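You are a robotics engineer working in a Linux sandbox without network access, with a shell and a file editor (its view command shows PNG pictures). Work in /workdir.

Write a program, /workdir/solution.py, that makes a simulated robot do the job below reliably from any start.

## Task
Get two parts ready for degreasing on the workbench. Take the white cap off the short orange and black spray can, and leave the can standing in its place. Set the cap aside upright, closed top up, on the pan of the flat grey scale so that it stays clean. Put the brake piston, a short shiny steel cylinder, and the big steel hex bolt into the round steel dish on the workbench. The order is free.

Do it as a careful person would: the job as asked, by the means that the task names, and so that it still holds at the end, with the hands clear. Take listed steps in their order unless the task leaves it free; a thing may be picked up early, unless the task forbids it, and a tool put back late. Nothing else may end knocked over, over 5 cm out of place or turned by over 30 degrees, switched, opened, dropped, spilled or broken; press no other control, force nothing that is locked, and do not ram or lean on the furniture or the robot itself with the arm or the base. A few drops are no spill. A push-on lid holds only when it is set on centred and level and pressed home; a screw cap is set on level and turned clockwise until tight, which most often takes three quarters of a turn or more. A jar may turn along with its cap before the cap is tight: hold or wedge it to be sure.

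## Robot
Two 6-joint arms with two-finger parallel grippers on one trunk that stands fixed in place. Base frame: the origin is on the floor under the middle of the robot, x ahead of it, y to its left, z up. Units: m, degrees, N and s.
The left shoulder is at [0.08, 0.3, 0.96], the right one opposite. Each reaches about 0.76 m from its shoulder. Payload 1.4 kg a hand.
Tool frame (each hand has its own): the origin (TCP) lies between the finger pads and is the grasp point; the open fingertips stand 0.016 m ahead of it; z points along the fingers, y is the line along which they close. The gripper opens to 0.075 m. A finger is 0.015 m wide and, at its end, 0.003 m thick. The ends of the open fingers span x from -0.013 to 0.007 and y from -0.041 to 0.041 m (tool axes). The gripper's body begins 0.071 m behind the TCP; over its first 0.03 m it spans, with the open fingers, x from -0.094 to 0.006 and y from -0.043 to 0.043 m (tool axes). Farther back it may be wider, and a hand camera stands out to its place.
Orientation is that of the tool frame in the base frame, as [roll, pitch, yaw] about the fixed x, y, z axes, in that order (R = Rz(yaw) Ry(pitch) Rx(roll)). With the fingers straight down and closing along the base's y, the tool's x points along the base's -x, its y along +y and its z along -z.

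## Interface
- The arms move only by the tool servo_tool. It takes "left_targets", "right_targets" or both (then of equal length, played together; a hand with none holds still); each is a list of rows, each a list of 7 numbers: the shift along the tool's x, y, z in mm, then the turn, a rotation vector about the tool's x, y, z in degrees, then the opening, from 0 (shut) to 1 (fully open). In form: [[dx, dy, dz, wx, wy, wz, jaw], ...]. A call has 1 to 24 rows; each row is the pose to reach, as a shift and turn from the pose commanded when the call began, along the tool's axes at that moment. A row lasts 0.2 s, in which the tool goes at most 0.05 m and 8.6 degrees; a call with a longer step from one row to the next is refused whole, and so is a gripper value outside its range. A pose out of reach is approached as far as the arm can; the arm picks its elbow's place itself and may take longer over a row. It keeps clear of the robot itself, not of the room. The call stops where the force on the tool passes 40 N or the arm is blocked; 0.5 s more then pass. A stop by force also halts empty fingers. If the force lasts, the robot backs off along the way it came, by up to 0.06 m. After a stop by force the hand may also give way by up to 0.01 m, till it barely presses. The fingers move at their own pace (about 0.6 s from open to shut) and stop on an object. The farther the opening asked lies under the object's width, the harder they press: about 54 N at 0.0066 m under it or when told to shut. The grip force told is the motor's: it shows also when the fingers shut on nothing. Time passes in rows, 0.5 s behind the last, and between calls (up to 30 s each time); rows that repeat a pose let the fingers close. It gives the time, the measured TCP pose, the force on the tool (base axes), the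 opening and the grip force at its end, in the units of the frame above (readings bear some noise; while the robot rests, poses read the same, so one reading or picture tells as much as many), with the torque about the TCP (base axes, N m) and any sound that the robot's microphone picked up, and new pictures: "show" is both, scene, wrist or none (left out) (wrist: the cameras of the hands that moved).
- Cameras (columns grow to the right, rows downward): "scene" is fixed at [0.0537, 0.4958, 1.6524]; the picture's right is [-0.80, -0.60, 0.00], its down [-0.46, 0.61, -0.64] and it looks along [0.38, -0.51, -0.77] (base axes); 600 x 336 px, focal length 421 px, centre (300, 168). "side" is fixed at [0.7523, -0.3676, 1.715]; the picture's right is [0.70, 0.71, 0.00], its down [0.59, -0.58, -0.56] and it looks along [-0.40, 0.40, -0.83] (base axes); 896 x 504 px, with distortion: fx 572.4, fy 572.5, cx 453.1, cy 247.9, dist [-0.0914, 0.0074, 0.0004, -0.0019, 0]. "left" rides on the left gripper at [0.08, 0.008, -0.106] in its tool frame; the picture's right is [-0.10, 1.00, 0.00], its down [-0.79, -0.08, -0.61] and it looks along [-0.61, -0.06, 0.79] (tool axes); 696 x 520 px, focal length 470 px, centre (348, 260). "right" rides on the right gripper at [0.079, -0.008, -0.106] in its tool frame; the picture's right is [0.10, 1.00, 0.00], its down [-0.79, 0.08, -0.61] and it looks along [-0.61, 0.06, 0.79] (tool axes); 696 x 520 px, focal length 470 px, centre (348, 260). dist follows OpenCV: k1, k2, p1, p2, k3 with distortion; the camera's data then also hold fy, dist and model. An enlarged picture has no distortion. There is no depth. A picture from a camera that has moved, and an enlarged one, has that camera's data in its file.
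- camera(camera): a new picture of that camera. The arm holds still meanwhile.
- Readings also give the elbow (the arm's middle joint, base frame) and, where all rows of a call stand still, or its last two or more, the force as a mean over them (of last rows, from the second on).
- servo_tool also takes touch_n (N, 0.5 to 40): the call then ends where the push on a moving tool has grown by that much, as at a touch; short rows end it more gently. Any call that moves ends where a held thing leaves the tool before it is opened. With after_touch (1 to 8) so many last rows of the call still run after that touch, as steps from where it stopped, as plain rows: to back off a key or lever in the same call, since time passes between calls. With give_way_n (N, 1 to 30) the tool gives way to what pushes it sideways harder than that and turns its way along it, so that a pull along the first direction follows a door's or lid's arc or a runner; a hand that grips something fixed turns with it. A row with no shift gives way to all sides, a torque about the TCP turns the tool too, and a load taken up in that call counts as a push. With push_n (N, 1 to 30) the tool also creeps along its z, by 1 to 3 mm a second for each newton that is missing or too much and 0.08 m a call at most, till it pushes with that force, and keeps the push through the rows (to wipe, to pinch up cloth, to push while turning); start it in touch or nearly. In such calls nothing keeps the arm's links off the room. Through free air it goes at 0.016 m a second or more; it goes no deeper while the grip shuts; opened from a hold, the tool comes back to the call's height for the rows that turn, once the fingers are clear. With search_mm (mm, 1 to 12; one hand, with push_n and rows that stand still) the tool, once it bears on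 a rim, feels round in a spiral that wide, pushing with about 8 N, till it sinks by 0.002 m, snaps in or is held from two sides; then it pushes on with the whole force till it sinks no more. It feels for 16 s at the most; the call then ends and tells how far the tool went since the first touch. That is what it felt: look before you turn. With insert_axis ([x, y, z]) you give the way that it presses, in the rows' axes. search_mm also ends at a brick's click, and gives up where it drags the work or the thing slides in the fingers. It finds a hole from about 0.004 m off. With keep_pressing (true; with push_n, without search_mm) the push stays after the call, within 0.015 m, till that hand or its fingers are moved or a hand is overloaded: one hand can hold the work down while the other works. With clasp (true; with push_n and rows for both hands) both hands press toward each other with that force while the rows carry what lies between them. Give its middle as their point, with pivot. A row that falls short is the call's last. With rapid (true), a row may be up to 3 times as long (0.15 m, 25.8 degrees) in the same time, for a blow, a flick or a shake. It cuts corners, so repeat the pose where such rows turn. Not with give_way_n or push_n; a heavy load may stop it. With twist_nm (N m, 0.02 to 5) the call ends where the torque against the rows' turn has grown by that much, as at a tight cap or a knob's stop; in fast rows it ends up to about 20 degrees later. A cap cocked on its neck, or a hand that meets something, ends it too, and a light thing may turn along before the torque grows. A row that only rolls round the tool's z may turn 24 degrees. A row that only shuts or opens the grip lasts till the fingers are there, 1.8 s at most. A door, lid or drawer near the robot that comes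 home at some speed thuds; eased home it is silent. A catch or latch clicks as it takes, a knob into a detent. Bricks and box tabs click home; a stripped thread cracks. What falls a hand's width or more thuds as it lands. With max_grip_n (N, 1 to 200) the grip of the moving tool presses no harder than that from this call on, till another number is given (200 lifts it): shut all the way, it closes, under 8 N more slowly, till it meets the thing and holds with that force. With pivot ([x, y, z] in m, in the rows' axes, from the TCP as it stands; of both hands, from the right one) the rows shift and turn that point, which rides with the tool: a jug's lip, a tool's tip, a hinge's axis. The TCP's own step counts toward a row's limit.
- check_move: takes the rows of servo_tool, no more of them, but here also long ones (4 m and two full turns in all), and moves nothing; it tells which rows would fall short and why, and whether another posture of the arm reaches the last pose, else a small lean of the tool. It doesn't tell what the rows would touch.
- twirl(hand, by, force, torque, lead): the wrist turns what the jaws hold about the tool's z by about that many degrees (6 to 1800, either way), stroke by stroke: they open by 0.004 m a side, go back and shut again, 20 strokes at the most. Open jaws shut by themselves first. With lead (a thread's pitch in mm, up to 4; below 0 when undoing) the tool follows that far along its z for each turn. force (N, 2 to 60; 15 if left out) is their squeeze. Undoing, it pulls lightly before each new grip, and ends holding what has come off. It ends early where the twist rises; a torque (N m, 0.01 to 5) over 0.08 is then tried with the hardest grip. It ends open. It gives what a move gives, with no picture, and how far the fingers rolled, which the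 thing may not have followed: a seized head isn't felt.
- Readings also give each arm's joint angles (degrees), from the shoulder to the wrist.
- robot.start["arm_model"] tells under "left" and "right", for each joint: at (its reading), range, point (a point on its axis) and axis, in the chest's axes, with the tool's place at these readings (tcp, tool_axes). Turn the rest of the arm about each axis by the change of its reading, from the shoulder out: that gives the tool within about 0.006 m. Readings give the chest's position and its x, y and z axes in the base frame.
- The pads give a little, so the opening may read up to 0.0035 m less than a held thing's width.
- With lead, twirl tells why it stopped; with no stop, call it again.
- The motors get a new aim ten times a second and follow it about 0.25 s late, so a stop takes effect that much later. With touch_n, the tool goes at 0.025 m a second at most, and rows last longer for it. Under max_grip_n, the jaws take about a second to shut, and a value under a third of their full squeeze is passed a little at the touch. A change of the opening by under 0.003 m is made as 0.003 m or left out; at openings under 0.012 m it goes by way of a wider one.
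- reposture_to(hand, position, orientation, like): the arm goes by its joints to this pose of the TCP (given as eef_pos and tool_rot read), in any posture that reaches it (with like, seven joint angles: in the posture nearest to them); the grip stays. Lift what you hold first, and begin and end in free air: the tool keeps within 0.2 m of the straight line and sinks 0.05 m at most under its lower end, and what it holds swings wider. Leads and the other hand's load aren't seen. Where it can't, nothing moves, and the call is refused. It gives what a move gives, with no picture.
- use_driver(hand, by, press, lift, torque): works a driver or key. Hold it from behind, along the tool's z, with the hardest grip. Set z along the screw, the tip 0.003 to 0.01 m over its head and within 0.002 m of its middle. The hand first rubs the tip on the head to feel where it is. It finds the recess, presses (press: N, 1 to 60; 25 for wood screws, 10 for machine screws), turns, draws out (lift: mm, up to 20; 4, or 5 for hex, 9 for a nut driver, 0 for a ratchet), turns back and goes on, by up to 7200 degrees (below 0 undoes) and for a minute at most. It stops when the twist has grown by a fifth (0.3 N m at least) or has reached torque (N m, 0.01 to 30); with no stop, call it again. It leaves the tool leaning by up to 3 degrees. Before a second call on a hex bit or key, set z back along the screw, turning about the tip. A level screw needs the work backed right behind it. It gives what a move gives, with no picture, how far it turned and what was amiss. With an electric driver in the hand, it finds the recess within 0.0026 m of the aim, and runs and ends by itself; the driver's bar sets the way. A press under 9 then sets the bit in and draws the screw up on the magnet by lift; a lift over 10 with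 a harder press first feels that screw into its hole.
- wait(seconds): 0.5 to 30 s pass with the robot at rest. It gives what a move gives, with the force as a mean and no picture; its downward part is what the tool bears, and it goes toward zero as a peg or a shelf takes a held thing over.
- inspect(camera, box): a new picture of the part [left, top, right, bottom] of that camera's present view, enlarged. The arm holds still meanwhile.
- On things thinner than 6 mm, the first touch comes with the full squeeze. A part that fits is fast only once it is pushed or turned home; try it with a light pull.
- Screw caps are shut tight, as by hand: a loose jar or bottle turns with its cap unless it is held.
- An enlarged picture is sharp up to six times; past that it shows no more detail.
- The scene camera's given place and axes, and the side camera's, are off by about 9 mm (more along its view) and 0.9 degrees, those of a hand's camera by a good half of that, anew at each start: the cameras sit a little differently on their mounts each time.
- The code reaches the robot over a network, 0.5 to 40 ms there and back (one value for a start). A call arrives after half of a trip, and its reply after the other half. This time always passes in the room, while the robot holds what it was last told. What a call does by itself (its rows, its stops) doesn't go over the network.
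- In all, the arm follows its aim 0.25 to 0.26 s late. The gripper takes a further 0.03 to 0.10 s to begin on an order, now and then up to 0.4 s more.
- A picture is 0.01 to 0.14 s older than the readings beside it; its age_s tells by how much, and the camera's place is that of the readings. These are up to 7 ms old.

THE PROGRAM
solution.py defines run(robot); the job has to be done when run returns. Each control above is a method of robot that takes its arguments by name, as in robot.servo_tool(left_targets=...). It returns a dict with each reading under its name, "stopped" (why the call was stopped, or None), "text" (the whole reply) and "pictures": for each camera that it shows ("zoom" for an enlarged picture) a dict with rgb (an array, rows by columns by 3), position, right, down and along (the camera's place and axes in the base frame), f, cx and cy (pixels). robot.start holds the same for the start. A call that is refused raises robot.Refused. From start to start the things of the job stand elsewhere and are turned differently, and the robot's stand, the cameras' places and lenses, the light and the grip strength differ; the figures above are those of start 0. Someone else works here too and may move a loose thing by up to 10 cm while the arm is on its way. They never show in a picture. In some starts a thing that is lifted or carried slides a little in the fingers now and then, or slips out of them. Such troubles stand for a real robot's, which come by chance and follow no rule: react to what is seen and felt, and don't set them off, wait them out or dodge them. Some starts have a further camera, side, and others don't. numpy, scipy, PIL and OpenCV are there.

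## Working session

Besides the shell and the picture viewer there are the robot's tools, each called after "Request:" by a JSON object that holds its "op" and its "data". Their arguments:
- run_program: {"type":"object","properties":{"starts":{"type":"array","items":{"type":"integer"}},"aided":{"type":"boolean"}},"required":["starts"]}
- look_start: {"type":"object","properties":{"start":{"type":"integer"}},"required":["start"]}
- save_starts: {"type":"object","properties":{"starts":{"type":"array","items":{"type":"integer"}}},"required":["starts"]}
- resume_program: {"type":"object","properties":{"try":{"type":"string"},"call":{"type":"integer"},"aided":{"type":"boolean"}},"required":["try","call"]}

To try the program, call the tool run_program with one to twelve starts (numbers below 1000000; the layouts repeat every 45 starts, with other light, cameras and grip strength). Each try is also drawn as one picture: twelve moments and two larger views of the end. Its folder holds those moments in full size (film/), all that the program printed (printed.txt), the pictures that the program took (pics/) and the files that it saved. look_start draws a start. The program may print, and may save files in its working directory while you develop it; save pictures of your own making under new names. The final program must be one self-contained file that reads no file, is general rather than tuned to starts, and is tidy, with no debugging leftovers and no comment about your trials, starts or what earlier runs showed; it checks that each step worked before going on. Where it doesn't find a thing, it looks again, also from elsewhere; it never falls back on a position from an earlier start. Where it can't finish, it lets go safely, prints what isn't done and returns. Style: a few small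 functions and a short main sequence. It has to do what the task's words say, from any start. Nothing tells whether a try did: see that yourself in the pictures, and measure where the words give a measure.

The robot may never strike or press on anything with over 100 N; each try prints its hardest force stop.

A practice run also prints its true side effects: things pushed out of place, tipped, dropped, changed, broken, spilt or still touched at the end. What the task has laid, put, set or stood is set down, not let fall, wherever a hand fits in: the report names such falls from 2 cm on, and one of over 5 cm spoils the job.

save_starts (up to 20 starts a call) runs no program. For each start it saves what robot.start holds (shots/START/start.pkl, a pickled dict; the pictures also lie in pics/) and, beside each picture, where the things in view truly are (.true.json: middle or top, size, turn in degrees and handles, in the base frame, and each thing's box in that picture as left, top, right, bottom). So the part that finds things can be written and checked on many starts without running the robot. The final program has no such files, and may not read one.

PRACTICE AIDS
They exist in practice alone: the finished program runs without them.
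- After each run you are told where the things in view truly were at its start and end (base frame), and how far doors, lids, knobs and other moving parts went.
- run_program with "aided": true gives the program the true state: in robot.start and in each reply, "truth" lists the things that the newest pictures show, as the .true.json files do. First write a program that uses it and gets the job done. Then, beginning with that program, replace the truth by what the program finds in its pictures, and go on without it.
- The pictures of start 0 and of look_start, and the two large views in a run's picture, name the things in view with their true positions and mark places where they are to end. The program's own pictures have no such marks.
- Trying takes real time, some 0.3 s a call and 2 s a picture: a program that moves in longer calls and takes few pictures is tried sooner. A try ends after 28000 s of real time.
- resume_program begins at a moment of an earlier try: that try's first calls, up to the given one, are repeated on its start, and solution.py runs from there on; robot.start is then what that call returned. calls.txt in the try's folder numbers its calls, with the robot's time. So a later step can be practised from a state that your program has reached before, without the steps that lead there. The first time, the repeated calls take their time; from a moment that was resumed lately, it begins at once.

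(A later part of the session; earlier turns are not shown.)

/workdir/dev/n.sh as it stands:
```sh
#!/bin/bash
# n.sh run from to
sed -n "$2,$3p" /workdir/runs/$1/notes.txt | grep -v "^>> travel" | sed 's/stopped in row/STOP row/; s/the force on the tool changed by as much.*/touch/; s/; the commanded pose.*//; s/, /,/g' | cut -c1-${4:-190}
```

```bash
cd /workdir/dev; cat src/d_*.py src/e_*.py
```

```text
# ---------------------------------------------------------------- arms

def chains(*rows):
    """Balls (x, y, z, radius) from rows of (first ball, last ball, count) in millimetres."""
    return np.concatenate([np.linspace(*row) for row in rows]) / 1000


FINGER = chains(([1, 2, 10, 6], [-5, 12, -52, 14], 6), ([-10, 4, -1, 8], [-50, 11, -46, 14], 5),
                ([-28, 12, -55, 14], [-83, 11, -60, 13], 4))
PALM = chains(*(([-8, y, -74, 15], [-80, y, -74, 15], 4) for y in (-28, 0, 28)),
              ([-46, 0, -100, 33], [-44, 0, -170, 31], 3), ([-5, 0, -120, 7], [60, 0, -120, 7], 6))
WRIST = chains(([0, 0, 0, 45], [-60, 0, 74, 45], 3))
LOWER_ARM = chains(([-20, 0, 0, 60], [-20, 0, 210, 50], 5))
NO_LOAD = np.zeros((0, 4))


def step_sizes(origin, poses):
    """Shift (mm) and turn (degrees) from origin to each pose, in the origin's axes."""
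    relative = np.linalg.inv(origin) @ poses
    return np.c_[relative[:, :3, 3] * 1000, Rotation.from_matrix(relative[:, :3, :3]).as_rotvec(degrees=True)]


class Arm:
    """One arm, moved in true poses: its readings are corrected by the calibration."""

    def __init__(self, robot, readings, name, side):
        self.robot, self.readings, self.name, self.side = robot, readings, name, side
        self.base = np.array([0.06, 0.3 * side, 0.96])
        self.opening, self.load = FULL_OPENING, NO_LOAD
        self.cargo = None               # the load's name
        self.grasp = None               # the hand's height above the load's foot, and its tilt
        self.error = np.zeros(15)       # joint offsets, base shift, tool twist
        self.mount = np.linalg.inv(self.reading()) @ camera_pose(robot.start["pictures"][name])

    def width(self):
        return self.readings[f"{self.name}_grip_width"]

    def reading(self):
        spin = Rotation.from_euler("xyz", self.readings[f"{self.name}_tool_rot"], degrees=True)
        return frame(self.readings[f"{self.name}_eef_pos"], spin)

    def true(self, readings, error=None):
        error = self.error if error is None else error
        return links(self.base + error[6:9], joints(self.base, readings)[0] + error[:6])[2] @ twist(error[9:])

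    def pose(self):
        return self.true(self.reading())

    def joints(self, poses):
        """Joint readings at true poses, and the reach that is left to spare."""
        q, spare = joints(self.base + self.error[6:9], poses @ np.linalg.inv(twist(self.error[9:])))
        return q - self.error[:6], spare

    def slack(self, poses):
        """How far the poses lie within the arm's reach and its joints' ranges, as a length."""
        q, spare = self.joints(poses)
        return np.minimum(spare, 0.1 * np.minimum(q - JOINT_LOW, JOINT_HIGH - q).min(-1))

    def bearing(self, point):
        return np.degrees(np.arctan2(point[..., 1] - self.base[1], point[..., 0] - self.base[0]))

    def polar(self, radius, bearing, z, heading, tilt):
        """Tool pose about the shoulder; the angles count toward the robot's middle."""
        angle = np.radians(-self.side * bearing)
        point = np.r_[self.base[:2] + radius * np.array([np.cos(angle), np.sin(angle)]), z]
        return aim(point, -self.side * heading, tilt)

    def balls(self, poses=None, opening=None):
        """The balls that make up the arm and its load, the fingers first."""
        poses = self.pose() if poses is None else poses
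        half = np.multiply.outer(self.width() if opening is None else opening, [0, 0.5, 0, 0])[..., None, :]
        elbow, wrist, _ = links(self.base, joints(self.base, poses)[0])
        rest = np.r_[self.load, PALM, [[0.086, 0.008 * self.side, -0.117, 0.015]]]
        parts = ((poses, FINGER + half), (poses, (FINGER + half) * [1, -1, 1, 1]), (poses, rest),
                 (wrist, WRIST), (elbow, LOWER_ARM))
        centres = np.concatenate([place(pose, part[..., :3]) for pose, part in parts], -2)
        radii = np.r_[FINGER, FINGER, rest, WRIST, LOWER_ARM][:, 3:]
        return np.concatenate([centres, np.broadcast_to(radii, centres[..., :1].shape)], -1)

    def swing(self, start, goal, count):
        """Poses from start to goal, with all the joints turning evenly."""
        part = np.linspace(0, 1, count + 1)[1:, None]
        q = self.joints(start)[0][..., None, :] * (1 - part) + self.joints(goal)[0][..., None, :] * part
        return self.true(links(self.base, q)[2])

    def way(self, start, goal, count=300):
        """Poses from start to goal: straight if they are near, else by the joints."""
        step = step_sizes(start, goal[None])[0]
        if np.linalg.norm(step[:3]) > 90 or np.linalg.norm(step[3:]) > 20:
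            return self.swing(start, goal, count)
        parts = np.linspace(0, 1, count + 1)[1:, None] * step
        poses = shift(*parts[:, :3].T / 1000)
        poses[:, :3, :3] = Rotation.from_rotvec(parts[:, 3:], degrees=True).as_matrix()
        return start @ poses

    def move(self, *goals, pace=1.0, **options):
        """Go smoothly through the goals; returns why the arm was stopped, if it was."""
        stops = [self.pose(), *goals]
        path = np.concatenate([stops[:1], *(self.way(a, b) for a, b in zip(stops, stops[1:]))])
        path = links(self.base, self.joints(path)[0])[2]
        steps = step_sizes(path[:-1], path[1:])
        length = np.cumsum(np.maximum(np.linalg.norm(steps[:, :3], axis=1) / 38,
                                      np.linalg.norm(steps[:, 3:], axis=1) / 6.5)) / pace
        ease = (1 - np.cos(np.linspace(0, np.pi, int(length[-1] * 1.4) + 2)[1:-1])) / 2
        path = np.r_[[self.reading()], path[1:][np.r_[np.searchsorted(length, ease * length[-1]), -1]]]
        for first in range(0, len(path) - 1, 24):
            stopped = self.send(step_sizes(path[first], path[first + 1:first + 25]), **options)
            if stopped:
                return stopped

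    def send(self, steps, **options):
        rows = [[*map(float, step), float(np.clip(self.opening / FULL_OPENING, 0, 1))] for step in steps]
        self.readings.update(self.robot.servo_tool(**{f"{self.name}_targets": rows}, **options))
        return self.readings["stopped"]

    def reach(self, *goals, pace=1.0, within=0.02):
        """Go through the goals, then creep up to the last one; `within` may differ along the tool's axes."""
        for _ in range(7):
            stopped = self.move(*goals, pace=pace)
            if stopped:
                raise Trouble(f"the {self.name} hand was stopped: {stopped}")
            goals = goals[-1:]
            if np.all(abs(np.linalg.solve(self.pose(), goals[0])[:3, 3]) < within):
                break

    def lower(self, pose):
        """Sink to the pose, or until something bears the hand; the soft joints keep that push light."""
        for _ in range(3):
            if self.pose()[2, 3] > pose[2, 3] + 0.001:
                self.move(raised(pose, -0.002), pace=0.25)

    def holds(self):
        return self.opening == 0 and self.width() > 0.004

    def grip(self, opening, **options):
        self.opening = opening
        self.send(np.zeros((2, 6)), **options)
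        return self.width()

    def shot(self):
        return self.robot.camera(camera=self.name)["pictures"][self.name], self.reading(), self.width()

    def view(self, picture, reading, width):
        pose = self.true(reading)
        return View(picture, pose @ self.mount).hide_balls(self.balls(pose, width))


class Eyes:
    """The scene camera, and the calibration of both hands against it."""

    def __init__(self, robot, arms):
        self.robot, self.arms = robot, arms
        self.plain = robot.start["pictures"]["scene"]
        self.size = np.array(self.plain["rgb"].shape[1::-1])
        self.given, self.error = camera_pose(self.plain), np.zeros(6)
        self.reference, self.pattern, self.samples = None, None, {arm: [] for arm in arms}

    def view(self, picture):
        view = View(picture, self.given @ twist(self.error))
        return view.hide_balls(np.concatenate([arm.balls() for arm in self.arms]))

    def part(self, corner):
        box = [int(value) for value in (*corner, *(corner + self.size // 3))]
        return self.robot.inspect(camera="scene", box=box)["pictures"]["zoom"]

    def close_up(self, point):
        centre = View(self.plain, self.given @ twist(self.error)).project(point)
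        return self.view(self.part(np.clip(centre - self.size // 6, 0, self.size - self.size // 3).astype(int)))

    def whole(self):
        """The scene camera's whole picture, put together from enlarged parts."""
        whole = {key: self.plain[key] * 3 for key in ("f", "cx", "cy")}
        whole["rgb"] = np.zeros((*self.size[::-1] * 3, 3), np.uint8)
        for corner in grid(range(3), range(3)) * (self.size // 3):
            part, (left, top), (width, height) = self.part(corner), corner * 3, self.size // 3 * 3
            warp = np.array([[1, 0, -left], [0, 1, -top], [0, 0, 1]]) @ lens_of(whole) @ np.linalg.inv(lens_of(part))
            whole["rgb"][top:top + height, left:left + width] = cv2.warpPerspective(
                part["rgb"], warp, (int(width), int(height)), borderMode=cv2.BORDER_REPLICATE)
        if self.reference is None:
            self.reference = View(whole, self.given)
            self.pattern = self.reference.grain()
        return whole

    def register(self, arm, shot):
        """Refine the calibration by a hand's picture, if enough of its grain is recognised."""
        fresh = not self.samples[arm]
        for nudge in np.radians(np.r_[[[0, 0, 0]], np.eye(3), -np.eye(3)] * 4)[:7 if fresh else 1]:
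            view = arm.view(*shot)
            view.pose = view.pose @ twist(np.r_[0, 0, 0, nudge])
            here, there = match_grain(view, self.pattern, 60 if fresh else 35)
            if len(here) >= (30 if fresh else 18):
                some = np.linspace(0, len(here) - 1, min(len(here), 50)).astype(int)
                self.samples[arm].append((shot[1], view.rays(here[some]), self.reference.rays(there[some])))
                return self.adjust()

    def adjust(self):
        """Fit the errors of the scene camera and both arms to all the matched grain."""
        arm_spread = [0.01, 0.01, 0.015, 0.05, 0.04, 0.03] + [0.012] * 3 + [0.002] * 3 + [0.01, 0.01, 0.04]
        spread = np.r_[[0.006] * 3, [0.009] * 3, arm_spread, arm_spread]

        def misfit(scaled):
            scene, *errors = np.split(scaled * spread, [6, 21])
            gaps, scene = [scaled], self.given @ twist(scene)
            for arm, error in zip(self.arms, errors):
                readings = np.reshape([sample[0] for sample in self.samples[arm]], (-1, 4, 4))
                for pose, (_, here, there) in zip(arm.true(readings, error) @ arm.mount, self.samples[arm]):
                    points = on_bench(pose, here)
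                    scatter = 0.001 + np.sum((points - pose[:3, 3]) ** 2, 1, keepdims=True) / (pose[2, 3] - BENCH) / 150
                    gaps.append(((points - on_bench(scene, there))[:, :2] / scatter).ravel())
            return np.concatenate(gaps)

        now = np.concatenate([self.error, *(arm.error for arm in self.arms)]) / spread
        fit = least_squares(misfit, now, max_nfev=8)
        self.error, self.arms[0].error, self.arms[1].error = np.split(fit.x * spread, [6, 21])


# ---------------------------------------------------------------- the bench

PARK = (0.16, -10, 1.04, -10, 25)
TOUR = [(0.27, 20, 1.02, 20, 10), (0.28, 45, 1.04, 50, 15), (0.30, 35, 1.06, 10, 20), (0.30, 0, 1.06, 25, 20),
        (0.22, 25, 1.04, 25, 25)]


def places_round(centre, reach, z=BENCH):
    offsets = grid(*[np.arange(-reach, reach, 0.003)] * 2)
    offsets = offsets[np.linalg.norm(offsets, axis=1) < reach]
    return np.c_[centre[:2] + offsets, np.full(len(offsets), z)]


class Workshop:
    """Both arms, the cameras, and where the things on the bench were last seen."""

    def __init__(self, robot):
        readings = dict(robot.start)
        self.left, self.right = self.arms = Arm(robot, readings, "left", 1), Arm(robot, readings, "right", -1)
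        self.eyes, self.spots, self.shapes = Eyes(robot, self.arms), {}, dict(SHAPES)
        self.placed = {}                # the heights at which things have been set down

    def spot(self, name):
        if name not in self.spots:
            raise Trouble(f"the {name} is not to be found")
        return self.spots[name]

    def stands_at(self, name, height):
        return name in self.spots and np.isclose(self.spots[name][2], BENCH + height)

    def arm_for(self, name):
        return self.left if name == "cap" else self.right

    def drums(self, names):
        return [drum for name, spot in self.spots.items() if name in names for drum in self.shapes[name].drums(spot)]

    def room(self, arm, poses, opening=None, touching=()):
        """Least distance of the arm from the things, the bench and the other arm.

        `touching` names the things that the hand is after; its fingers and load may then meet the bench.
        """
        balls, other = arm.balls(poses, opening), self.left if arm is self.right else self.right
        gaps = np.minimum(drum_gaps(balls, self.drums(set(SHAPES) - set(touching))), ball_gaps(balls, other.balls()))
        heights = (balls[..., 2] - balls[..., 3] - BENCH)[..., 2 * len(FINGER) + len(arm.load) if touching else 0:]
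        return np.minimum(gaps.min(-1), heights.min(-1))

    def margins(self, arm, poses, opening, *touching):
        """How roomy and how easy to reach a series of poses is."""
        poses = np.array(poses)
        return [self.room(arm, poses, opening, touching).min(0) / 0.02, arm.slack(poses).min(0) / 0.04]

    def travel(self, arm, goal, within=0.006):
        """Take the arm to the goal by a short way that keeps clear of everything known."""
        start, wanted = arm.pose(), 0.025 if len(arm.load) else 0.04

        def vias(up, back, goal_up, goal_back):
            angles = np.radians([arm.bearing(start[:3, 3]), arm.bearing(goal[:3, 3])])
            return np.array([shift(-b * np.cos(angle), -b * np.sin(angle), u) @ end
                             for end, angle, u, b in zip((start, goal), angles, (up, goal_up), (back, goal_back))])

        def path(first, second):
            return np.concatenate([arm.swing(start, first, 6), arm.swing(first, second, 14), arm.swing(second, goal, 6)], -3)

        def cost(*values):
            poses = path(*vias(*values))
            lengths = 0.003 + np.linalg.norm(np.gradient(poses[..., :3, 3], axis=-2), axis=-1)
            squeeze = 3 * np.maximum(1 - self.room(arm, poses) / wanted, 0)
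            return (lengths * (1 + squeeze ** 3)).sum(-1) + 100 * np.maximum(-arm.slack(vias(*values)), 0).sum(0)

        tightest = min(wanted, *self.room(arm, np.array([start, goal]))) - 0.002
        if self.room(arm, arm.way(start, goal, 30)).min() > tightest:
            return arm.reach(goal, within=within)
        stops = vias(*minimise(cost, *[(0, 0.16), (0, 0.22)] * 2, count=160))
        if self.room(arm, path(*stops)).min() < min(0.008, tightest - 0.003):
            raise Trouble(f"there is no clear way for the {arm.name} hand")
        arm.reach(*stops, goal, within=within)

    def park(self, arm):
        if apart(arm.pose()[:3, 3], arm.polar(*PARK)[:3, 3]) > 0.02:
            self.travel(arm, arm.polar(*PARK), within=0.02)

    def tour(self, arm):
        """The hand's pictures of the bench from a few sides, never quite the same; they also calibrate the arm."""
        shots, stray = [], np.array([0, 6, 0, 15, 5]) * bool(self.spots)
        for pose in (arm.polar(*values + RANDOM.uniform(-stray, stray)) for values in TOUR):
            if self.room(arm, pose) > 0.03:
                self.travel(arm, pose, within=0.02)
                shots.append(arm.shot())
        self.park(arm)
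        if not self.eyes.samples[arm]:
            arm.mount = camera_mount([shot[0] for shot in shots], arm.mount)
        for shot in shots:
            self.eyes.register(arm, shot)
        return [(arm, shot) for shot in shots]

    def view_from(self, arm):
        shot = arm.shot()
        self.eyes.register(arm, shot)
        return arm.view(*shot)

    def peer(self, arm, spot, side):
        """A close view of the spot from about that side; the hand stays high, and short of the bench's far half."""
        def pose_for(swing, tilt, back):
            return raised(aim(spot[:3], arm.bearing(spot) + swing, tilt), 0.03, back)

        def margins(swing, tilt, back):
            pose = pose_for(swing, tilt, back)
            room, slack = self.margins(arm, [pose], FULL_OPENING)
            return [room / 2 - 0.3, slack, (pose[..., 2, 3] - BENCH - 0.1) / 0.02, (0.6 - pose[..., 0, 3]) / 0.02,
                    1 - back / 0.4, 1 - abs(swing - side) / 150]

        values, least = plan(margins, (-80, 80), (0, 65), (0.08, 0.35))
        if least > 0:
            self.travel(arm, pose_for(*values), within=0.02)
        return self.view_from(arm).hide_drums(self.drums(SHAPES))

    def haunts(self, name):
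        """The sets of places where a thing may be, the likeliest first."""
        if name == "cap":
            if "can" in self.spots:
                yield places_round(self.spots["can"], 0.01, BENCH + CAP_SEAT)
            if "scale" in self.spots:
                yield places_round(self.spots["scale"], 0.08, BENCH + PAN_HEIGHT)
        if name in ("piston", "bolt") and "dish" in self.spots:
            yield places_round(self.spots["dish"], 0.046, BENCH + DISH_FLOOR)
        bench = places_round(np.array([0.4, 0.0]), 0.6)
        reach = np.min([apart(bench, arm.base) for arm in ([self.arm_for(name)] if name in HOLDERS else self.arms)], 0)
        bench = bench[(bench[:, 0] > 0.27) & (reach < 0.8)]
        yield bench[drum_gaps(np.c_[bench, 0 * bench[:, 0]], self.drums({"can", "tall can", "scale", "dish"})) > 0]

    def best_match(self, name, views, ruled_out):
        """Trust (1 is beyond doubt), shape and spot of the best match; where the thing was set down, a fair one will do."""
        matches = []
        for shape in (SHAPES[name], TOPPLED_PISTON) if name == "piston" else (SHAPES[name],):
            for places in self.haunts(name):
                for spot in ruled_out:
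                    places = places[np.linalg.norm(places - spot[:3], axis=1) > 0.015]
                if len(places):
                    score, spot = shape.search(views, places)
                    matches.append((score / (shape.fair if spot[2] == self.placed.get(name) else shape.good), shape, spot))
                    if matches[-1][0] > 1.2:
                        return matches[-1]
        return max(matches, key=itemgetter(0))

    def find(self, name, views):
        """Note where the thing is; a doubtful match for a thing to be moved has to stand up to a close look."""
        ruled_out, arm = [], self.arm_for(name)
        while len(ruled_out) < (3 if name in HOLDERS else 1):
            trust, shape, spot = self.best_match(name, views, ruled_out)
            if name in HOLDERS and trust < 1:
                score, spot = shape.refine([self.peer(arm, spot, side) for side in (-35, 35)], spot)
                trust = (trust + score / shape.good) / 2
                self.park(arm)
            if trust > (0.85 if name in HOLDERS else 0.5):
                self.spots[name], self.shapes[name] = spot, shape
                return
            ruled_out.append(spot)

    def survey(self):
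        """Find all the things afresh."""
        for arm in self.arms:
            self.park(arm)
        whole = self.eyes.whole()
        shots = self.tour(self.left) + self.tour(self.right)
        views = [self.eyes.view(whole)] + [arm.view(*shot) for arm, shot in shots[::-1]]
        self.spots = {}
        for name in SHAPES:
            self.find(name, views)
            for view in views:
                view.hide_drums(self.drums({name}))

    def look(self, name, arm=None, reach=0.13):
        """Look at a thing again, unless it is hidden, and follow it if it was moved."""
        shape, before = self.shapes[name], self.spot(name)
        views = ([self.view_from(arm)] if arm else []) + [self.eyes.close_up(before[:3])]
        for view in views:
            view.hide_drums(drum for drum in self.drums(set(SHAPES) - {name}) if drum[3] > before[2] + 0.01)
        if shape.sight(views, before) < 0.3:
            return before
        score, spot = shape.refine(views, before, reach=0.012)
        if score < 0.7 * shape.fair:
            score, spot = shape.search(views, places_round(before, reach, before[2]))
            if score < shape.fair and name not in HOLDERS:
                return before
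            if score < shape.fair:
                raise Trouble(f"the {name} is no longer in sight")
        self.spots[name] = spot
        return spot

    def glance(self):
        """Check where the things stand that a passing arm could hit."""
        for name in ("can", "dish", "scale"):
            if name in self.spots:
                self.look(name)
```

```bash
cd /workdir/dev; cat src/f_*.py src/z_dev.py; ls; ls /workdir
```

```text
# ---------------------------------------------------------------- picking up and setting down

LOADS = {"piston": chains(([0, 0, 15, 19], [0, 0, 15, 19], 1)), "bolt": chains(([-26, 0, 8, 9], [26, 0, 8, 9], 5)),
         "cap": np.c_[arc(0.024, 0.02, 8, 360)[:, :3], np.full(8, 0.014)]}
RESTING = (-80, 80), (-0.04, 0.04), (-0.04, 0.04)


def grip_for(shop, name, heading, tilt, spare):
    """Pose for gripping the thing, its width in that grip, the opening before it, and how well the grip suits.

    `spare` runs from 0 for a tight opening to 1 for an ample one. A bolt is taken by its shank,
    which turns into line as the fingers shut, or else by its ends; a toppled piston along or across its axis.
    """
    spot = shop.spot(name)
    skew = abs((heading - np.degrees(spot[3]) + 90) % 180 - 90)
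    if name == "bolt":
        by_ends = skew > 72
        along = np.multiply.outer(np.where(by_ends, 0, 0.004), [np.cos(spot[3]), np.sin(spot[3]), 0])
        pose = aim(spot[:3] + along + [0, 0, 0.008], heading, tilt) @ shift(0, 0, -0.01)
        width, more = np.where(by_ends, 0.06, 0.01), 0.026 + spare * (0.004 + skew / 1500)
        suits = np.where(by_ends, 0.35 - (90 - skew) / 30, 1.05 - skew / 55)
    else:
        height, width = (0.021, 0.034) if name == "piston" else (0.031, 0.066)
        toppled = shop.shapes[name] is TOPPLED_PISTON
        pose, more = aim(spot[:3] + [0, 0, height - 0.004 * toppled], heading, tilt), 0.014 + 0.016 * spare
        suits = 1 - toppled * np.minimum(skew, 90 - skew) / 25
    return pose, width * np.ones_like(tilt), opening_for(width, more), suits


def opening_for(width, more=0.014):
    return np.minimum(width + more, FULL_OPENING)


def rest_pose(arm, floor, height, tilt, swing, x, y):
    """Pose that rests a load, held at that height above its foot, x and y from a point on a floor."""
    return aim(floor + np.stack(np.broadcast_arrays(x, y, height), -1), arm.bearing(floor) + swing, tilt)


def floor_for(shop, name):
    return shop.spot(HOLDERS[name])[:3] + [0, 0, FLOORS[HOLDERS[name]]]


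def rest_margins(shop, name, width, *values):
    """The cap goes to the middle of the pan; the piston leaves the middle of the dish to the bolt."""
    arm, floor, opening = shop.arm_for(name), floor_for(shop, name), opening_for(width)
    pose = rest_pose(arm, floor, *values)
    poses, off = np.array([pose, raised(pose, 0.02), raised(pose, 0.045)]), apart(pose[..., :3, 3], floor)
    room, slack = shop.margins(arm, poses, opening, name, *["dish"] * (name != "cap"))
    if name == "cap":
        return [2 * room, slack, 1 - off / 0.08]
    wall = drum_gaps(arm.balls(poses, opening), DISH_WALL + np.r_[floor[:2], BENCH, BENCH, 0, 0]).min((0, -1))
    return [1.5 * room + 0.3, wall / 0.013 + 0.3, slack,
            np.minimum(off / 0.03, (0.044 - off) / 0.01) if name == "piston" else (0.04 - off) / 0.02]


def pick_margins(shop, name, heading, tilt, spare, moved=np.eye(4)):
    pose, _, opening, suits = grip_for(shop, name, heading, tilt, spare)
    way_in = [moved @ raised(pose, 0.03 * part, 0.045 * part) for part in (0, 0.5, 1)]
    return [suits, 1 - tilt / 200, 0.4 + 0.6 * spare, *shop.margins(shop.arm_for(name), way_in, opening, name)]


def plan_pick(shop, name):
    """A grip (heading, tilt, spare) from which the thing can be set where it belongs, and its least margin."""
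    arm, spot = shop.arm_for(name), shop.spot(name)

    def margins(heading, tilt, spare, *where):
        pose, width, *_ = grip_for(shop, name, heading, tilt, spare)
        resting = rest_margins(shop, name, width, pose[..., 2, 3] - spot[2], tilt, *where)
        return pick_margins(shop, name, heading, tilt, spare) + resting

    values, least = plan(margins, arm.bearing(spot) + np.array([-100, 100]), (0, 56), (0, 1), *RESTING, count=5000)
    return values[:3], least


def plan_drag(shop, name):
    """Poses of the shut fingers that drag the thing to where it can be gripped, and their least margin."""
    arm, spot = shop.arm_for(name), shop.spot(name)
    behind, ahead = 0.012 if name == "bolt" else shop.shapes[name].bulk[0, 4] + 0.008, arm.bearing(spot) + np.array([-80, 80])

    def along(direction, length):
        return shift(length * np.cos(np.radians(direction)), length * np.sin(np.radians(direction)), 0)

    def poses(direction, length, *hand):
        on = along(direction, behind) @ aim(spot[:3] + [0, 0, 0.009], *hand) @ shift(0, 0, -0.016)
        return raised(on, 0.025, 0.045), on, along(direction, -length - 0.005) @ on

    def margins(direction, length, heading, tilt, roll, *grip):
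        return [1 - tilt / 160, *shop.margins(arm, poses(direction, length, heading, tilt, roll), 0.0, name),
                *pick_margins(shop, name, *grip, along(direction, -length))]

    values, least = plan(margins, ahead, (0.03, 0.08), ahead, (20, 75), (-100, 100), ahead, (10, 54), (0, 1), count=6000)
    return poses(*values[:5]), least


def drag(shop, name, above, on, end):
    arm, spot = shop.arm_for(name), shop.spots[name]
    arm.grip(0.0)
    shop.travel(arm, above)
    if apart(shop.look(name, arm), spot) < 0.008:
        arm.reach(raised(on, 0.018), pace=0.5, within=0.004)
        arm.lower(on)
        arm.move(end @ np.linalg.inv(on) @ arm.pose(), pace=0.2)
        arm.reach(raised(arm.pose(), 0.04, 0.04), pace=0.5)
        shop.spots[name] = spot + np.r_[end[:3, 3] - on[:3, 3], 0]
        shop.look(name, arm)


def approach(shop, name):
    """Bring the open fingers over the thing, wherever it is by then; returns the pose for gripping it."""
    arm = shop.arm_for(name)
    for _ in range(6):
        shop.glance()
        before, (grip, least) = shop.spot(name), plan_pick(shop, name)
        if least < 0.15:
            poses, better = plan_drag(shop, name)
            if better > max(least + 0.1, 0):
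                drag(shop, name, *poses)
                continue
        if least < -0.15:
            break
        pose, _, opening, _ = grip_for(shop, name, *grip)
        arm.grip(opening)
        shop.travel(arm, raised(pose, 0.03, 0.045))
        now = shop.look(name, arm)
        if apart(now, before) < 0.01 and np.cos(now[3] - before[3]) > 0.97:
            return grip_for(shop, name, *grip)[0]
    raise Trouble(f"the {name} cannot be gripped where it lies")


def take(shop, name, pose):
    """Note that the thing now rides in the hand, which gripped it in this pose."""
    arm, floor = shop.arm_for(name), shop.spots.pop(name)[2]
    heading = np.arctan2(pose[1, 1], pose[0, 1]) + np.pi / 2 * (arm.width() < 0.04)
    foot = shift(*place(pose, np.array([[0, 0, 0.01 * (name == "bolt")]]))[0, :2], floor) @ turn(2, heading)
    arm.load = np.c_[place(np.linalg.solve(pose, foot), LOADS[name][:, :3]), LOADS[name][:, 3]]
    arm.cargo, arm.grasp = name, (pose[2, 3] - floor, np.degrees(np.arccos(-pose[2, 2])))


def pick_up(shop, name):
    arm, pose = shop.arm_for(name), approach(shop, name)
    arm.reach(raised(pose, 0.012, 0.008), pace=0.5, within=(0.005, 0.002, 0.005))
    arm.lower(raised(pose, -0.003) if name == "bolt" else raised(pose, 0.002))
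    arm.grip(0.0, max_grip_n=45 if name == "cap" else 200)
    if not arm.holds():
        raise Trouble(f"the fingers shut beside the {name}")
    take(shop, name, arm.pose())
    arm.reach(raised(arm.pose(), 0.045, 0.01), pace=0.5, within=0.012)


def set_down(arm, pose):
    """Lower the load to the pose, let go of it and lift the hand clear."""
    arm.lower(pose)
    if not arm.holds():
        raise Trouble("the load has left the fingers")
    arm.load = NO_LOAD
    arm.grip(opening_for(arm.width()))
    arm.reach(raised(arm.pose(), 0.06), pace=0.3, within=0.012)


def deliver(shop, name):
    """Carry the load to its holder, wherever that is by then, and set it down there."""
    arm, holder = shop.arm_for(name), HOLDERS[name]
    shop.glance()
    for _ in range(4):
        floor = floor_for(shop, name)
        where, least = plan(lambda *where: rest_margins(shop, name, arm.width(), *arm.grasp, *where), *RESTING)
        if least < -0.3:
            break
        shop.travel(arm, raised(rest_pose(arm, floor, *arm.grasp, *where), 0.045))
        if apart(shop.look(holder, arm), floor) < 0.01:
            floor = floor_for(shop, name)
            pose = rest_pose(arm, floor, *arm.grasp, *where)
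            arm.reach(raised(pose, 0.015), pace=0.5, within=0.004)
            if apart(shop.look(holder), floor) < 0.015:
                set_down(arm, pose)
                shop.spots[name], shop.placed[name] = np.r_[pose[:2, 3], floor[2], 0], floor[2]
                return shop.look(name, arm, reach=0.025)
            arm.reach(raised(pose, 0.045), pace=0.5)
    raise Trouble(f"the {holder} is out of reach")


def put_away(shop, arm):
    """Set the load down on a free patch of the bench, among the things that stand on it."""
    corners = np.array([spot[:2] for name, spot in shop.spots.items() if name not in HOLDERS])
    floor, grasp = np.r_[corners.min(0), BENCH], (arm.grasp[0], min(arm.grasp[1], 54))

    def margins(*where):
        pose = rest_pose(arm, floor, *grasp, *where)
        return shop.margins(arm, [pose, raised(pose, 0.045)], opening_for(arm.width()), "bench")

    where, _ = plan(margins, (-90, 90), (0, 0.08), (0, np.ptp(corners[:, 1])))
    pose = rest_pose(arm, floor, *grasp, *where)
    shop.travel(arm, raised(pose, 0.045))
    set_down(arm, pose)


# ---------------------------------------------------------------- the cap

HOLD_DOWN = 0.045       # aimed this far too low, the soft arm holds the can on the bench with some 10 N


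def round_can(can, heading, tilt, height=CAP_SEAT + 0.032):
    """Pose for gripping the can, or the cap on it, from the side."""
    return aim(can[:3] + np.multiply.outer(height, [0, 0, 1]), heading, tilt) @ shift(0, 0, -0.005)


def backed(pose, part, rise=0.0):
    """A pose on the way out from a grip round the can: back, up, and with the fingers dipping."""
    return raised(pose, rise * part, 0.07 * part) @ turn(1, 5 * rise * part)


def spun(pose, angle):
    """The pose turned about the vertical through it."""
    centre = shift(*np.moveaxis(pose[..., :3, 3], -1, 0))
    return centre @ turn(2, np.radians(angle)) @ np.linalg.inv(centre) @ pose


def inward(can, length):
    """Shift of the can toward the robot's middle."""
    return shift(*np.moveaxis(np.multiply.outer(-length, can[:2] / np.hypot(*can[:2])), -1, 0), 0)


def plan_pull(shop):
    """Grips on the can and the cap, the rise of the way to the first, and how far the can is drawn in between."""
    left, right, can = shop.left, shop.right, shop.spot("can")
    column, foot = [(*can[:2], BENCH, BENCH + 0.24, -1, 0.033)], np.r_[can[:3], 0.034]

    def margins(heading, tilt, height, cap_heading, cap_tilt, rise, draw):
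        hold, pull = round_can(can, heading, tilt, height), round_can(can, cap_heading, cap_tilt)
        holding, drawn = right.balls(hold, 0.066), inward(can, draw)
        between = ball_gaps(left.balls(np.array([pull, spun(pull, 6)]), FULL_OPENING), holding).min((0, -1))
        palm = drum_gaps(holding[..., 2 * len(FINGER):, :], column).min(-1)
        free = drum_gaps(foot + drawn[..., 3] * [1, 1, 0, 0], shop.drums(set(SHAPES) - {"can", "cap"}))
        holds = [drawn @ hold, *(backed(hold, part, rise) for part in (0, 0.15, 0.3, 0.5, 0.75, 1))]
        pulls = drawn @ np.array([pull, backed(pull, 1), raised(pull, 0.06)])
        return [between / 0.012 + 0.2, palm / 0.01 + 0.2, free / 0.01 + 0.5, 1 - draw / 0.12,
                *shop.margins(right, holds, FULL_OPENING, "can", "cap"),
                *shop.margins(left, pulls, FULL_OPENING, "can", "cap")]

    values, least = plan(margins, right.bearing(can) + np.array([-10, 65]), (70, 92), (0.07, 0.102),
                         left.bearing(can) + np.array([-65, -15]), (50, 66), (0.01, 0.07), (0, 0.08), count=4000)
    if least < 0:
        raise Trouble("the hands cannot both get at the can")
    return values[:3], values[3:5], values[5], inward(can, values[6])


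def close_in(shop, arm, grip, rise=0.0):
    """Bring the open fingers round the can in steps, each after a look with that hand."""
    can = shop.spots["can"]
    shop.travel(arm, backed(round_can(can, *grip), 1, rise))
    for part in (0.65, 0.3, 0.0, 0.0):
        score, can = CAPPED_CAN.refine([arm.view(*arm.shot())], can, reach=0.012, rise=0.008)
        if score < 0.3:
            raise Trouble("the can has been moved")
        arm.reach(backed(round_can(can, *grip), part, rise), pace=0.3, within=(0.003, 0.001, 0.003))


def back_out(arm, rise=0.0):
    """Open the fingers and draw them off the can, in short steps while they are close to it."""
    start = arm.pose()
    arm.grip(FULL_OPENING)
    for part in (0.1, 0.2, 0.3, 0.45, 1):
        arm.move(backed(start, part, rise), pace=0.25)


def work_off(shop):
    """Draw the gripped cap up while turning it to and fro, until it comes away from the can."""
    left, right = shop.arms
    gripped, gap = left.pose(), left.pose()[2, 3] - right.pose()[2, 3]
    for angle in (12, -12) * 4:
        left.move(spun(raised(left.pose(), 0.025), angle), pace=0.25)
        if not left.holds():
            break
        if left.pose()[2, 3] - right.pose()[2, 3] > gap + 0.022:
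            take(shop, "cap", gripped)
            return left.reach(raised(gripped, 0.06, 0.04), pace=0.3, within=0.012)
    raise Trouble("the cap does not come off")


def put_back(arm, held, pressed):
    """Ease off the can and slide it to where it was gripped, however it has slid in the fingers since."""
    slid = max(arm.pose()[2, 3] - held[2, 3], 0)
    arm.move(raised(arm.pose(), pressed + slid), pace=0.5)
    with suppress(Trouble):
        arm.reach(raised(held, slid), pace=0.25, within=0.004)
    arm.lower(raised(held, slid + 0.001))


def uncap(shop):
    """Hold the can down with the right hand while the left takes its cap to the scale; leave the can in its place."""
    left, right = shop.arms
    shop.glance()
    hold, pull, rise, drawn = plan_pull(shop)
    can, held, pressed = shop.spots["can"], None, 0
    right.grip(FULL_OPENING)
    try:
        close_in(shop, right, hold, rise)
        if right.grip(0.0, max_grip_n=200) < 0.06:
            raise Trouble("the fingers shut beside the can")
        held, shop.spots["can"] = right.pose(), np.r_[place(drawn, can[None, :3])[0], 0]
        right.reach(drawn @ held, pace=0.25, within=0.004)
        pressed = 0 if right.move(raised(right.pose(), -HOLD_DOWN), pace=0.25) else HOLD_DOWN
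        close_in(shop, left, pull)
        left.grip(0.0, max_grip_n=45)
        work_off(shop)
        deliver(shop, "cap")
    finally:
        if not len(left.load) and apart(left.pose()[:3, 3], shop.spots["can"]) < 0.05:
            back_out(left)
        if held is not None:
            put_back(right, held, pressed)
        shop.spots["can"] = can
        back_out(right, rise)


# ---------------------------------------------------------------- the job

def undone(shop):
    return [name for name, holder in HOLDERS.items() if not shop.stands_at(name, FLOORS[holder])]


def fetch(shop, name):
    for arm in shop.arms:
        if arm is not shop.arm_for(name) or name == "cap":
            shop.park(arm)
    if shop.stands_at(name, CAP_SEAT):
        uncap(shop)
    else:
        pick_up(shop, name)
        deliver(shop, name)


def withdraw(shop):
    """Set down whatever is still held, if possible where it belongs, and open the hands clear of the things."""
    for arm in shop.arms:
        if len(arm.load) and arm.holds():
            with suppress(Trouble):
                deliver(shop, arm.cargo)
        if len(arm.load) and arm.holds():
            put_away(shop, arm)
        arm.load = NO_LOAD
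        if arm.pose()[2, 3] < BENCH + 0.08:
            arm.move(raised(arm.pose(), 0.05), pace=0.5)
        arm.grip(FULL_OPENING)


def run(robot):
    shop, tries = Workshop(robot), dict.fromkeys(HOLDERS, 0)
    for arm in shop.arms:
        arm.move(raised(arm.pose(), 0.05))
        arm.move(aim(arm.pose()[:3, 3] + [0, 0, 0.04], 0, 15), arm.polar(*PARK))
    for rounds_left in range(8, -1, -1):
        try:
            withdraw(shop)
            shop.survey()
            if not undone(shop) or not rounds_left:
                break
            for name in sorted(undone(shop), key=lambda name: tries[name] // 2):
                tries[name] += 1
                fetch(shop, name)
        except (Trouble, robot.Refused) as trouble:
            print(f"Starting over: {trouble}")
    for name in undone(shop):
        print(f"Not done: the {name} has not been put {'on' if name == 'cap' else 'into'} the {HOLDERS[name]}.")
    if "can" not in shop.spots:
        print("Not done: the can is not seen standing.")


# ---- development only
import pickle, time, builtins, traceback
LOG=[]; NOTES=[]; TRUE={}
TN={'lid':'cap','brake piston':'piston','M10 hex bolt':'bolt','steel parts dish':'dish','scale pan':'scale','brake cleaner can':'tall can','small capped brake cleaner can':'can'}
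def fmt(x):
    if isinstance(x,(np.ndarray,np.floating,float)): return str(np.round(np.float64(x),4).tolist())
    if isinstance(x,(tuple,list)): return '('+' '.join(fmt(y) for y in x)+')'
    if isinstance(x,Arm): return x.name
    if isinstance(x,(Workshop,Shape)) or callable(x): return ''
    return str(x)
def note(*a): NOTES.append(' '.join(fmt(x) for x in a))
def truths(r):
    for t in r.get('truth') or []:
        if t['name'] in TN:
            n=TN[t['name']]; c=np.array(t.get('centre') or t['top']); 
            if n not in TRUE or np.linalg.norm(TRUE[n][0]-c)>.002 or abs(TRUE[n][1]-t.get('tilt',0))>2: note('      TRUE',n,c,'yaw',t['yaw'],'tilt',t.get('tilt')); TRUE[n]=c,t.get('tilt',0),t['yaw']
class Rec:
    def __init__(s,robot): s.r=robot; s.start=robot.start; s.Refused=robot.Refused; truths(s.start)
    def __getattr__(s,name):
        def f(**kw):
            r=getattr(s.r,name)(**kw); LOG.append(((name,kw),r))
            if name=='servo_tool':
                h='left' if 'left_targets' in kw else 'right'
                extra=[l for l in r['text'].split('\n') if not any(k in l for k in('eef_pos','tool_rot','_force','mean force','torque:','grip_width','joint angles','elbow','chest','time_s','joints allow','stopped'))]
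                note('   #%d'%len(LOG),r['time_s'],h[0],len(kw[h+'_targets']),'r',str(np.round(kw[h+'_targets'][-1],1).tolist()).replace(' ',''),{k:v for k,v in kw.items() if 'targets' not in k} or '','->',r[h+'_eef_pos'],'F',r[h+'_force'],'w',r[h+'_grip_width'],(r['stopped'] or '')[:110],extra or '')
            truths(r); return r
        return f
def traced(owner,name,show=lambda a,r:r,enter=False):
    get=(lambda:owner[name]) if isinstance(owner,dict) else (lambda:getattr(owner,name))
    if isinstance(owner,dict) and name not in owner or not isinstance(owner,dict) and not hasattr(owner,name): return
    old=get()
    def new(*a,**k):
        t=time.process_time()
        if enter and name in('fetch','deliver','work_off','back_out','survey','set_down') and SH: snap(name)
        if enter: note('>>',name,*[x for x in a if not isinstance(x,np.ndarray) or x.size<8])
        try: r=old(*a,**k)
        except Trouble as e:
            if not getattr(e,'told',0): note('!! TROUBLE in',name,e); e.told=1
            raise
        if not enter:
            out=show(a,r)
            if out is not NotImplemented: note(name,out,'[%d %.1fs]'%(len(LOG),time.process_time()-t))
        return r
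    owner.__setitem__(name,new) if isinstance(owner,dict) else setattr(owner,name,new)
SH=[]; SN={}; VIEWS=[]
def snap(name):
    import copy
    sh=SH[0]; e=sh.eyes
    SN[len(LOG)]=copy.deepcopy(dict(spots=sh.spots,arms=[{k:v for k,v in a.__dict__.items() if k not in('robot','readings')} for a in sh.arms],eye=e.error,samples=[e.samples[a] for a in sh.arms]))
_wi=Workshop.__init__
def wi(s,r): SH.append(s); _wi(s,r)
Workshop.__init__=wi
_se=Shape.search
def se(s,views,places):
    if s is SHAPES['can'] and len(views)>3: VIEWS.append((len(LOG),dict(SH[0].spots),dict(TRUE),[(cv2.imencode('.jpg',v.rgb,[1,97])[1],v.lens,v.pose,cv2.imencode('.png',np.uint8(v.clear>0))[1]) for v in views]))
    return _se(s,views,places)
Shape.search=se
def sname(s): return [k for k,v in SHAPES.items() if v is s][0] if s in SHAPES.values() else 'Topp' if s is TOPPLED_PISTON else '?'
def caller(n=3):
    import sys; return sys._getframe(n).f_code.co_name
traced(Shape,'search',lambda a,r:(sname(a[0]),len(a[1]),r))
traced(Shape,'refine',lambda a,r:NotImplemented if caller() in('search','<genexpr>') else (sname(a[0]),r,'moved',(r[1]-a[2])*1000//.1/10,'sight',a[0].sight(a[1],r[1])))
traced(globals(),'plan',lambda a,r:(caller(),r[0],np.round(a[0](*r[0]),2)))
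traced(globals(),'minimise',lambda a,r:(caller(),r) if caller()=='travel' else NotImplemented)
traced(Eyes,'adjust',lambda a,r:NotImplemented)
traced(Workshop,'tour',lambda a,r:(a[1].name,len(a[0].eyes.samples[a[1]]),np.degrees(a[1].error[:6]).round(1)))
for n in('fetch','deliver','put_away','drag','set_down','close_in','work_off','back_out','put_back'): traced(globals(),n,enter=True)
for n in('survey','travel','peer'): traced(Workshop,n,enter=True)
_run=run
def run(robot):
    t=time.process_time()
    try: _run(Rec(robot))
    except Exception: note(traceback.format_exc()); raise
    finally:
        note('cpu',time.process_time()-t,'calls',len(LOG))
        for (n,k),r in LOG:
            for p in r.get('pictures',{}).values(): p['rgb']=cv2.imencode('.jpg',p['rgb'],[1,97])[1]
        e=SH[0].eyes; pickle.dump((SN,(e.reference.rgb,e.reference.lens,e.reference.pose),robot.start),open('snaps.pkl','wb')); pickle.dump(VIEWS,open('views.pkl','wb'))
        pickle.dump((robot.start,LOG),open('log.pkl','wb')); open('notes.txt','w').write('\n'.join(NOTES)+'\n')
_run2=run
def run(robot):
    if 'left' not in robot.start.get('pictures',{}):
        robot.start['pictures']={c:robot.camera(camera=c)['pictures'][c] for c in('scene','left','right')}
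    _run2(robot)
a.png
b.png
base.py
c1.png
c2.png
c3.png
c4.png
cache
carve.npy
carve.py
common.py
cur.py
data.py
e1.py
e2.py
e3.py
e4.py
e5.py
ed.py
fitmodel.py
fixedcams.pkl
herr.pkl
herr.py
herr.txt
kin.py
map.npy
mk.sh
mkmap.py
n.sh
o1.txt
o2.txt
old
p0.txt
p1.txt
reg.py
replay.py
sh.py
show.py
sm.py
snap.py
src
t17.py
t20.py
t_alt.py
t_alt2.py
t_alt3.py
t_alt4.py
t_b.py
t_b2.py
t_b3.py
t_b4.py
t_b5.py
t_b6.py
t_b7.py
t_cal.py
t_col.py
t_crop.py
t_dish.py
t_dish2.py
t_false.py
t_fing.py
t_fit.py
t_joint.py
t_lay.py
t_lift.py
t_list.py
t_m.py
t_m2.py
t_mem.py
t_mem2.py
t_mount.py
t_opt.py
t_ov.py
t_over.py
t_over2.py
t_ph.py
t_plan.py
t_search.py
t_show.py
t_stiff.py
t_tips.py
t_top.py
t_top2.py
t_v.py
t_wood.py
tips.py
twohand.py
x1.py
x_base.py
dev
pics
runs
shots
solution.py
start0
```

```bash
cd /workdir/dev; ./n.sh 040_start71 80 125 200; cat t_v.py t_ov.py; python t_v.py 040_start71 1 bolt
```

```text
   #57 87.6 r 3 r [14.4,-3.1,24.8,1.3,0.1,-0.2,0.0]  -> (0.4561 -0.285 0.9079) F (0.4 1.0 0.9) w 0.0329  
      TRUE piston [0.453,-0.285,0.903] yaw 18.0 tilt 1
   #58 88.3 r 1 r [6.7,-1.4,5.6,0.2,1.1,-0.4,0.0]  -> (0.4539 -0.2858 0.8975) F (0.0 0.0 1.0) w 0.0329  
      TRUE piston [0.451,-0.285,0.893] yaw 18.0 tilt 0
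refine (dish (0.6763 [0.4206,-0.2811,0.85,0.0]) moved [1.0,0.9,0.0,0.0] sight 0.6862) [59 0.0s]
>> set_down right
   #60 89.5 r 3 r [9.2,0.0,12.2,0.0,0.1,-0.2,0.0]  -> (0.456 -0.286 0.884) F (2.9 1.0 1.4) w 0.0329  
      TRUE piston [0.453,-0.285,0.879] yaw 18.0 tilt 0
   #61 90.6 r 2 r [0.0,0.0,0.0,0.0,0.0,0.0,0.6]  -> (0.4562 -0.2859 0.8839) F (-0.1 1.2 1.0) w 0.0469  
   #62 92.7 r 8 r [-37.0,0.4,-47.3,0.0,0.0,0.0,0.6]  -> (0.4549 -0.2853 0.9371) F (-0.7 -1.0 -1.6) w 0.0469  
refine (piston (0.8634 [0.4495,-0.2861,0.864,0.0]) moved [-0.7,1.6,0.0,0.0] sight 1.3912) [64 0.0s]
>> fetch  bolt
refine (can (0.7194 [0.4352,0.0388,0.85,0.0]) moved [0.5,-0.4,0.0,0.0] sight 1.0) [65 0.0s]
refine (dish (0.6826 [0.4179,-0.279,0.85,0.0]) moved [-2.7,2.0,0.0,0.0] sight 0.7093) [66 0.0s]
refine (scale (0.7338 [0.5193,0.2521,0.85,-0.0024]) moved [0.4,0.3,0.0,0.0] sight 0.9792) [67 0.0s]
plan (plan_pick [-3.0956,47.3021,1.0,-23.9703,-0.012,0.0039] [0.65,0.76,1.0,0.8,0.7,1.43,1.5,1.38,1.37]) [67 3.4s]
   #68 97.8 r 2 r [0.0,0.0,0.0,0.0,0.0,0.0,0.7]  -> (0.4557 -0.2853 0.9396) F (1.8 0.6 -1.7) w 0.0549  
   #69 100.3 r 10 r [-103.6,194.7,97.5,-8.7,-9.2,-9.6,0.7]  -> (0.6448 -0.1387 0.9387) F (-7.4 -3.0 -0.9) w 0.0549  
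   #70 101.0 r 1 r [8.4,3.5,6.1,0.1,1.0,-0.2,0.7]  -> (0.6454 -0.1341 0.9292) F (-5.6 -3.2 0.0) w 0.0549  
      TRUE bolt [0.699,-0.132,0.858] yaw -20.0 tilt 0
      TRUE bolt [0.702,-0.132,0.858] yaw -20.0 tilt 0
      TRUE bolt [0.745,-0.128,0.858] yaw -19.0 tilt 0
refine (bolt (0.182 [0.689,-0.1353,0.85,5.9343]) moved [11.8,2.5,0.0,86.6] sight 1.4376) [72 0.0s]
search (bolt 2 (0.2178 [0.726,-0.0279,0.85,4.3488])) [72 1.5s]
!! TROUBLE in fetch the bolt is no longer in sight
   #73 103.8 l 2 r [0.0,0.0,0.0,0.0,0.0,0.0,1.0]  -> (0.2172 0.3269 1.0389) F (0.9 -0.2 0.5) w 0.0749  
      TRUE bolt [0.766,-0.126,0.858] yaw -19.0 tilt 0
   #74 105.1 r 4 r [-36.7,-0.1,-33.9,-0.0,-0.0,-0.0,0.7]  -> (0.6449 -0.1343 0.9799) F (-9.4 -3.6 -3.5) w 0.0549  
   #75 107.0 r 2 r [0.0,0.0,0.0,0.0,0.0,0.0,1.0]  -> (0.6451 -0.1354 0.9805) F (-0.7 0.1 -0.1) w 0.0749  
>> survey 
   #76 111.4 r 19 r [233.3,-206.9,-348.9,4.0,22.4,5.7,1.0]  -> (0.2256 -0.3223 1.0421) F (2.0 -0.5 1.7) w 0.0749  
   #86 113.8 l 9 r [-71.4,-113.8,55.0,11.4,12.2,34.0,1.0]  -> (0.321 0.232 1.0196) F (-2.0 2.0 -2.5) w 0.0749  
   #88 116.2 l 9 r [-0.9,-170.2,-22.5,8.8,-0.5,39.5,1.0]  -> (0.2456 0.0797 1.0414) F (-0.7 3.5 -3.2) w 0.0749  
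   #90 119.4 l 13 r [3.2,62.7,-20.7,-14.9,-6.6,-53.8,1.0]  -> (0.2974 0.1092 1.058) F (-1.9 0.4 -2.0) w 0.0749  
   #92 121.7 l 9 r [-21.1,224.4,1.4,5.3,0.2,22.6,1.0]  -> (0.3605 0.3269 1.0633) F (-1.1 -0.7 -2.2) w 0.0749  
   #94 123.5 l 6 r [21.2,-141.8,6.7,-1.6,-10.0,-6.9,1.0]  -> (0.2676 0.2204 1.0468) F (2.8 0.7 3.2) w 0.0749  
   #96 125.6 l 8 r [82.2,75.4,-42.6,-16.9,2.8,-30.5,1.0]  -> (0.2215 0.328 1.0459) F (2.8 -2.1 4.4) w 0.0749  
tour (left 10 [-0.6,0.1,-0.3,2.6,-0.6,-1.0]) [96 1.3s]
# crops of survey views round a true thing: t_v.py run survey_index thing [half]
from t_dish import *
V=pickle.load(open(f'../runs/{sys.argv[1]}/views.pkl','rb')); _,spots,T,rec=V[int(sys.argv[2])]; vs=views(rec); c=T[sys.argv[3]][0]; ims=[]; h=float(sys.argv[4]) if len(sys.argv)>4 else .07
for i,v in enumerate(vs):
    p=v.project(c); s=h*v.lens[0,0]/np.linalg.norm(c-v.pose[:3,3])
    if not(0<p[0]<v.rgb.shape[1] and 0<p[1]<v.rgb.shape[0]): continue
    M=np.array([[140/s,0,140-p[0]*140/s],[0,140/s,140-p[1]*140/s]]); im=cv2.warpAffine(np.uint8(v.rgb*(.6+.4*(v.clear>0)[...,None])),M,(280,280),flags=cv2.INTER_CUBIC); cv2.putText(im,str(i),(3,14),0,.5,(255,255,0)); ims.append(im)
sheet(ims,5,'a.png')
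# overlay of the model at the true place + score parts: t_ov.py thing run,idx ...
from t_m import *
n=sys.argv[1]; ims=[]; sh=SHAPES[n]; COL={'outline':(0,255,0),'odd':(255,0,255),'wood':(0,200,255)}
for arg in sys.argv[2:]:
    run,i=arg.split(','); _,spots,T,rec=pickle.load(open(f'../runs/{run}/views.pkl','rb'))[int(i)]; vs,shop=setup(f'{run}.{i}',T,rec)
    sc,sp=truescore(n,T,shop,vs); E=np.array([sh.evidence(v,sp[None])[...,0] for v in vs]); tot=E.sum(0)
    print(arg,round(sc,2),sp.round(4),'parts',(tot[:,0]/(tot[:,1]+1e-9)).round(2),'sight',tot[:,1].round(1))
    for k in np.argsort(-E[:,0,1])[:4]:
        v=vs[k]; print('   view',k,(E[k,:,0]/(E[k,:,1]+1e-9)).round(2),'w %.2f'%E[k,0,1])
        c=sp[:3]+[0,0,.007]; p=v.project(c); s=.05*v.lens[0,0]/np.linalg.norm(c-v.pose[:3,3]); H=170
        M=np.array([[H/s,0,H-p[0]*H/s],[0,H/s,H-p[1]*H/s]]); im=cv2.warpAffine(np.uint8(v.rgb*(.6+.4*(v.clear>0)[...,None])),M,(2*H,2*H),flags=cv2.INTER_CUBIC)
        F=sh.frames(sp[None],v.pose[:3,3])[0]
        for name,rows in sh.parts:
            for q in v.project(place(F,rows[:,:3])): cv2.circle(im,tuple(np.int32(M@np.r_[q,1])),2 if name=='outline' else 1,COL.get(name,(255,0,0)),-1)
        cv2.putText(im,str(k),(3,14),0,.5,(255,255,0)); ims.append(im)
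sheet(ims,4,'a.png')
```

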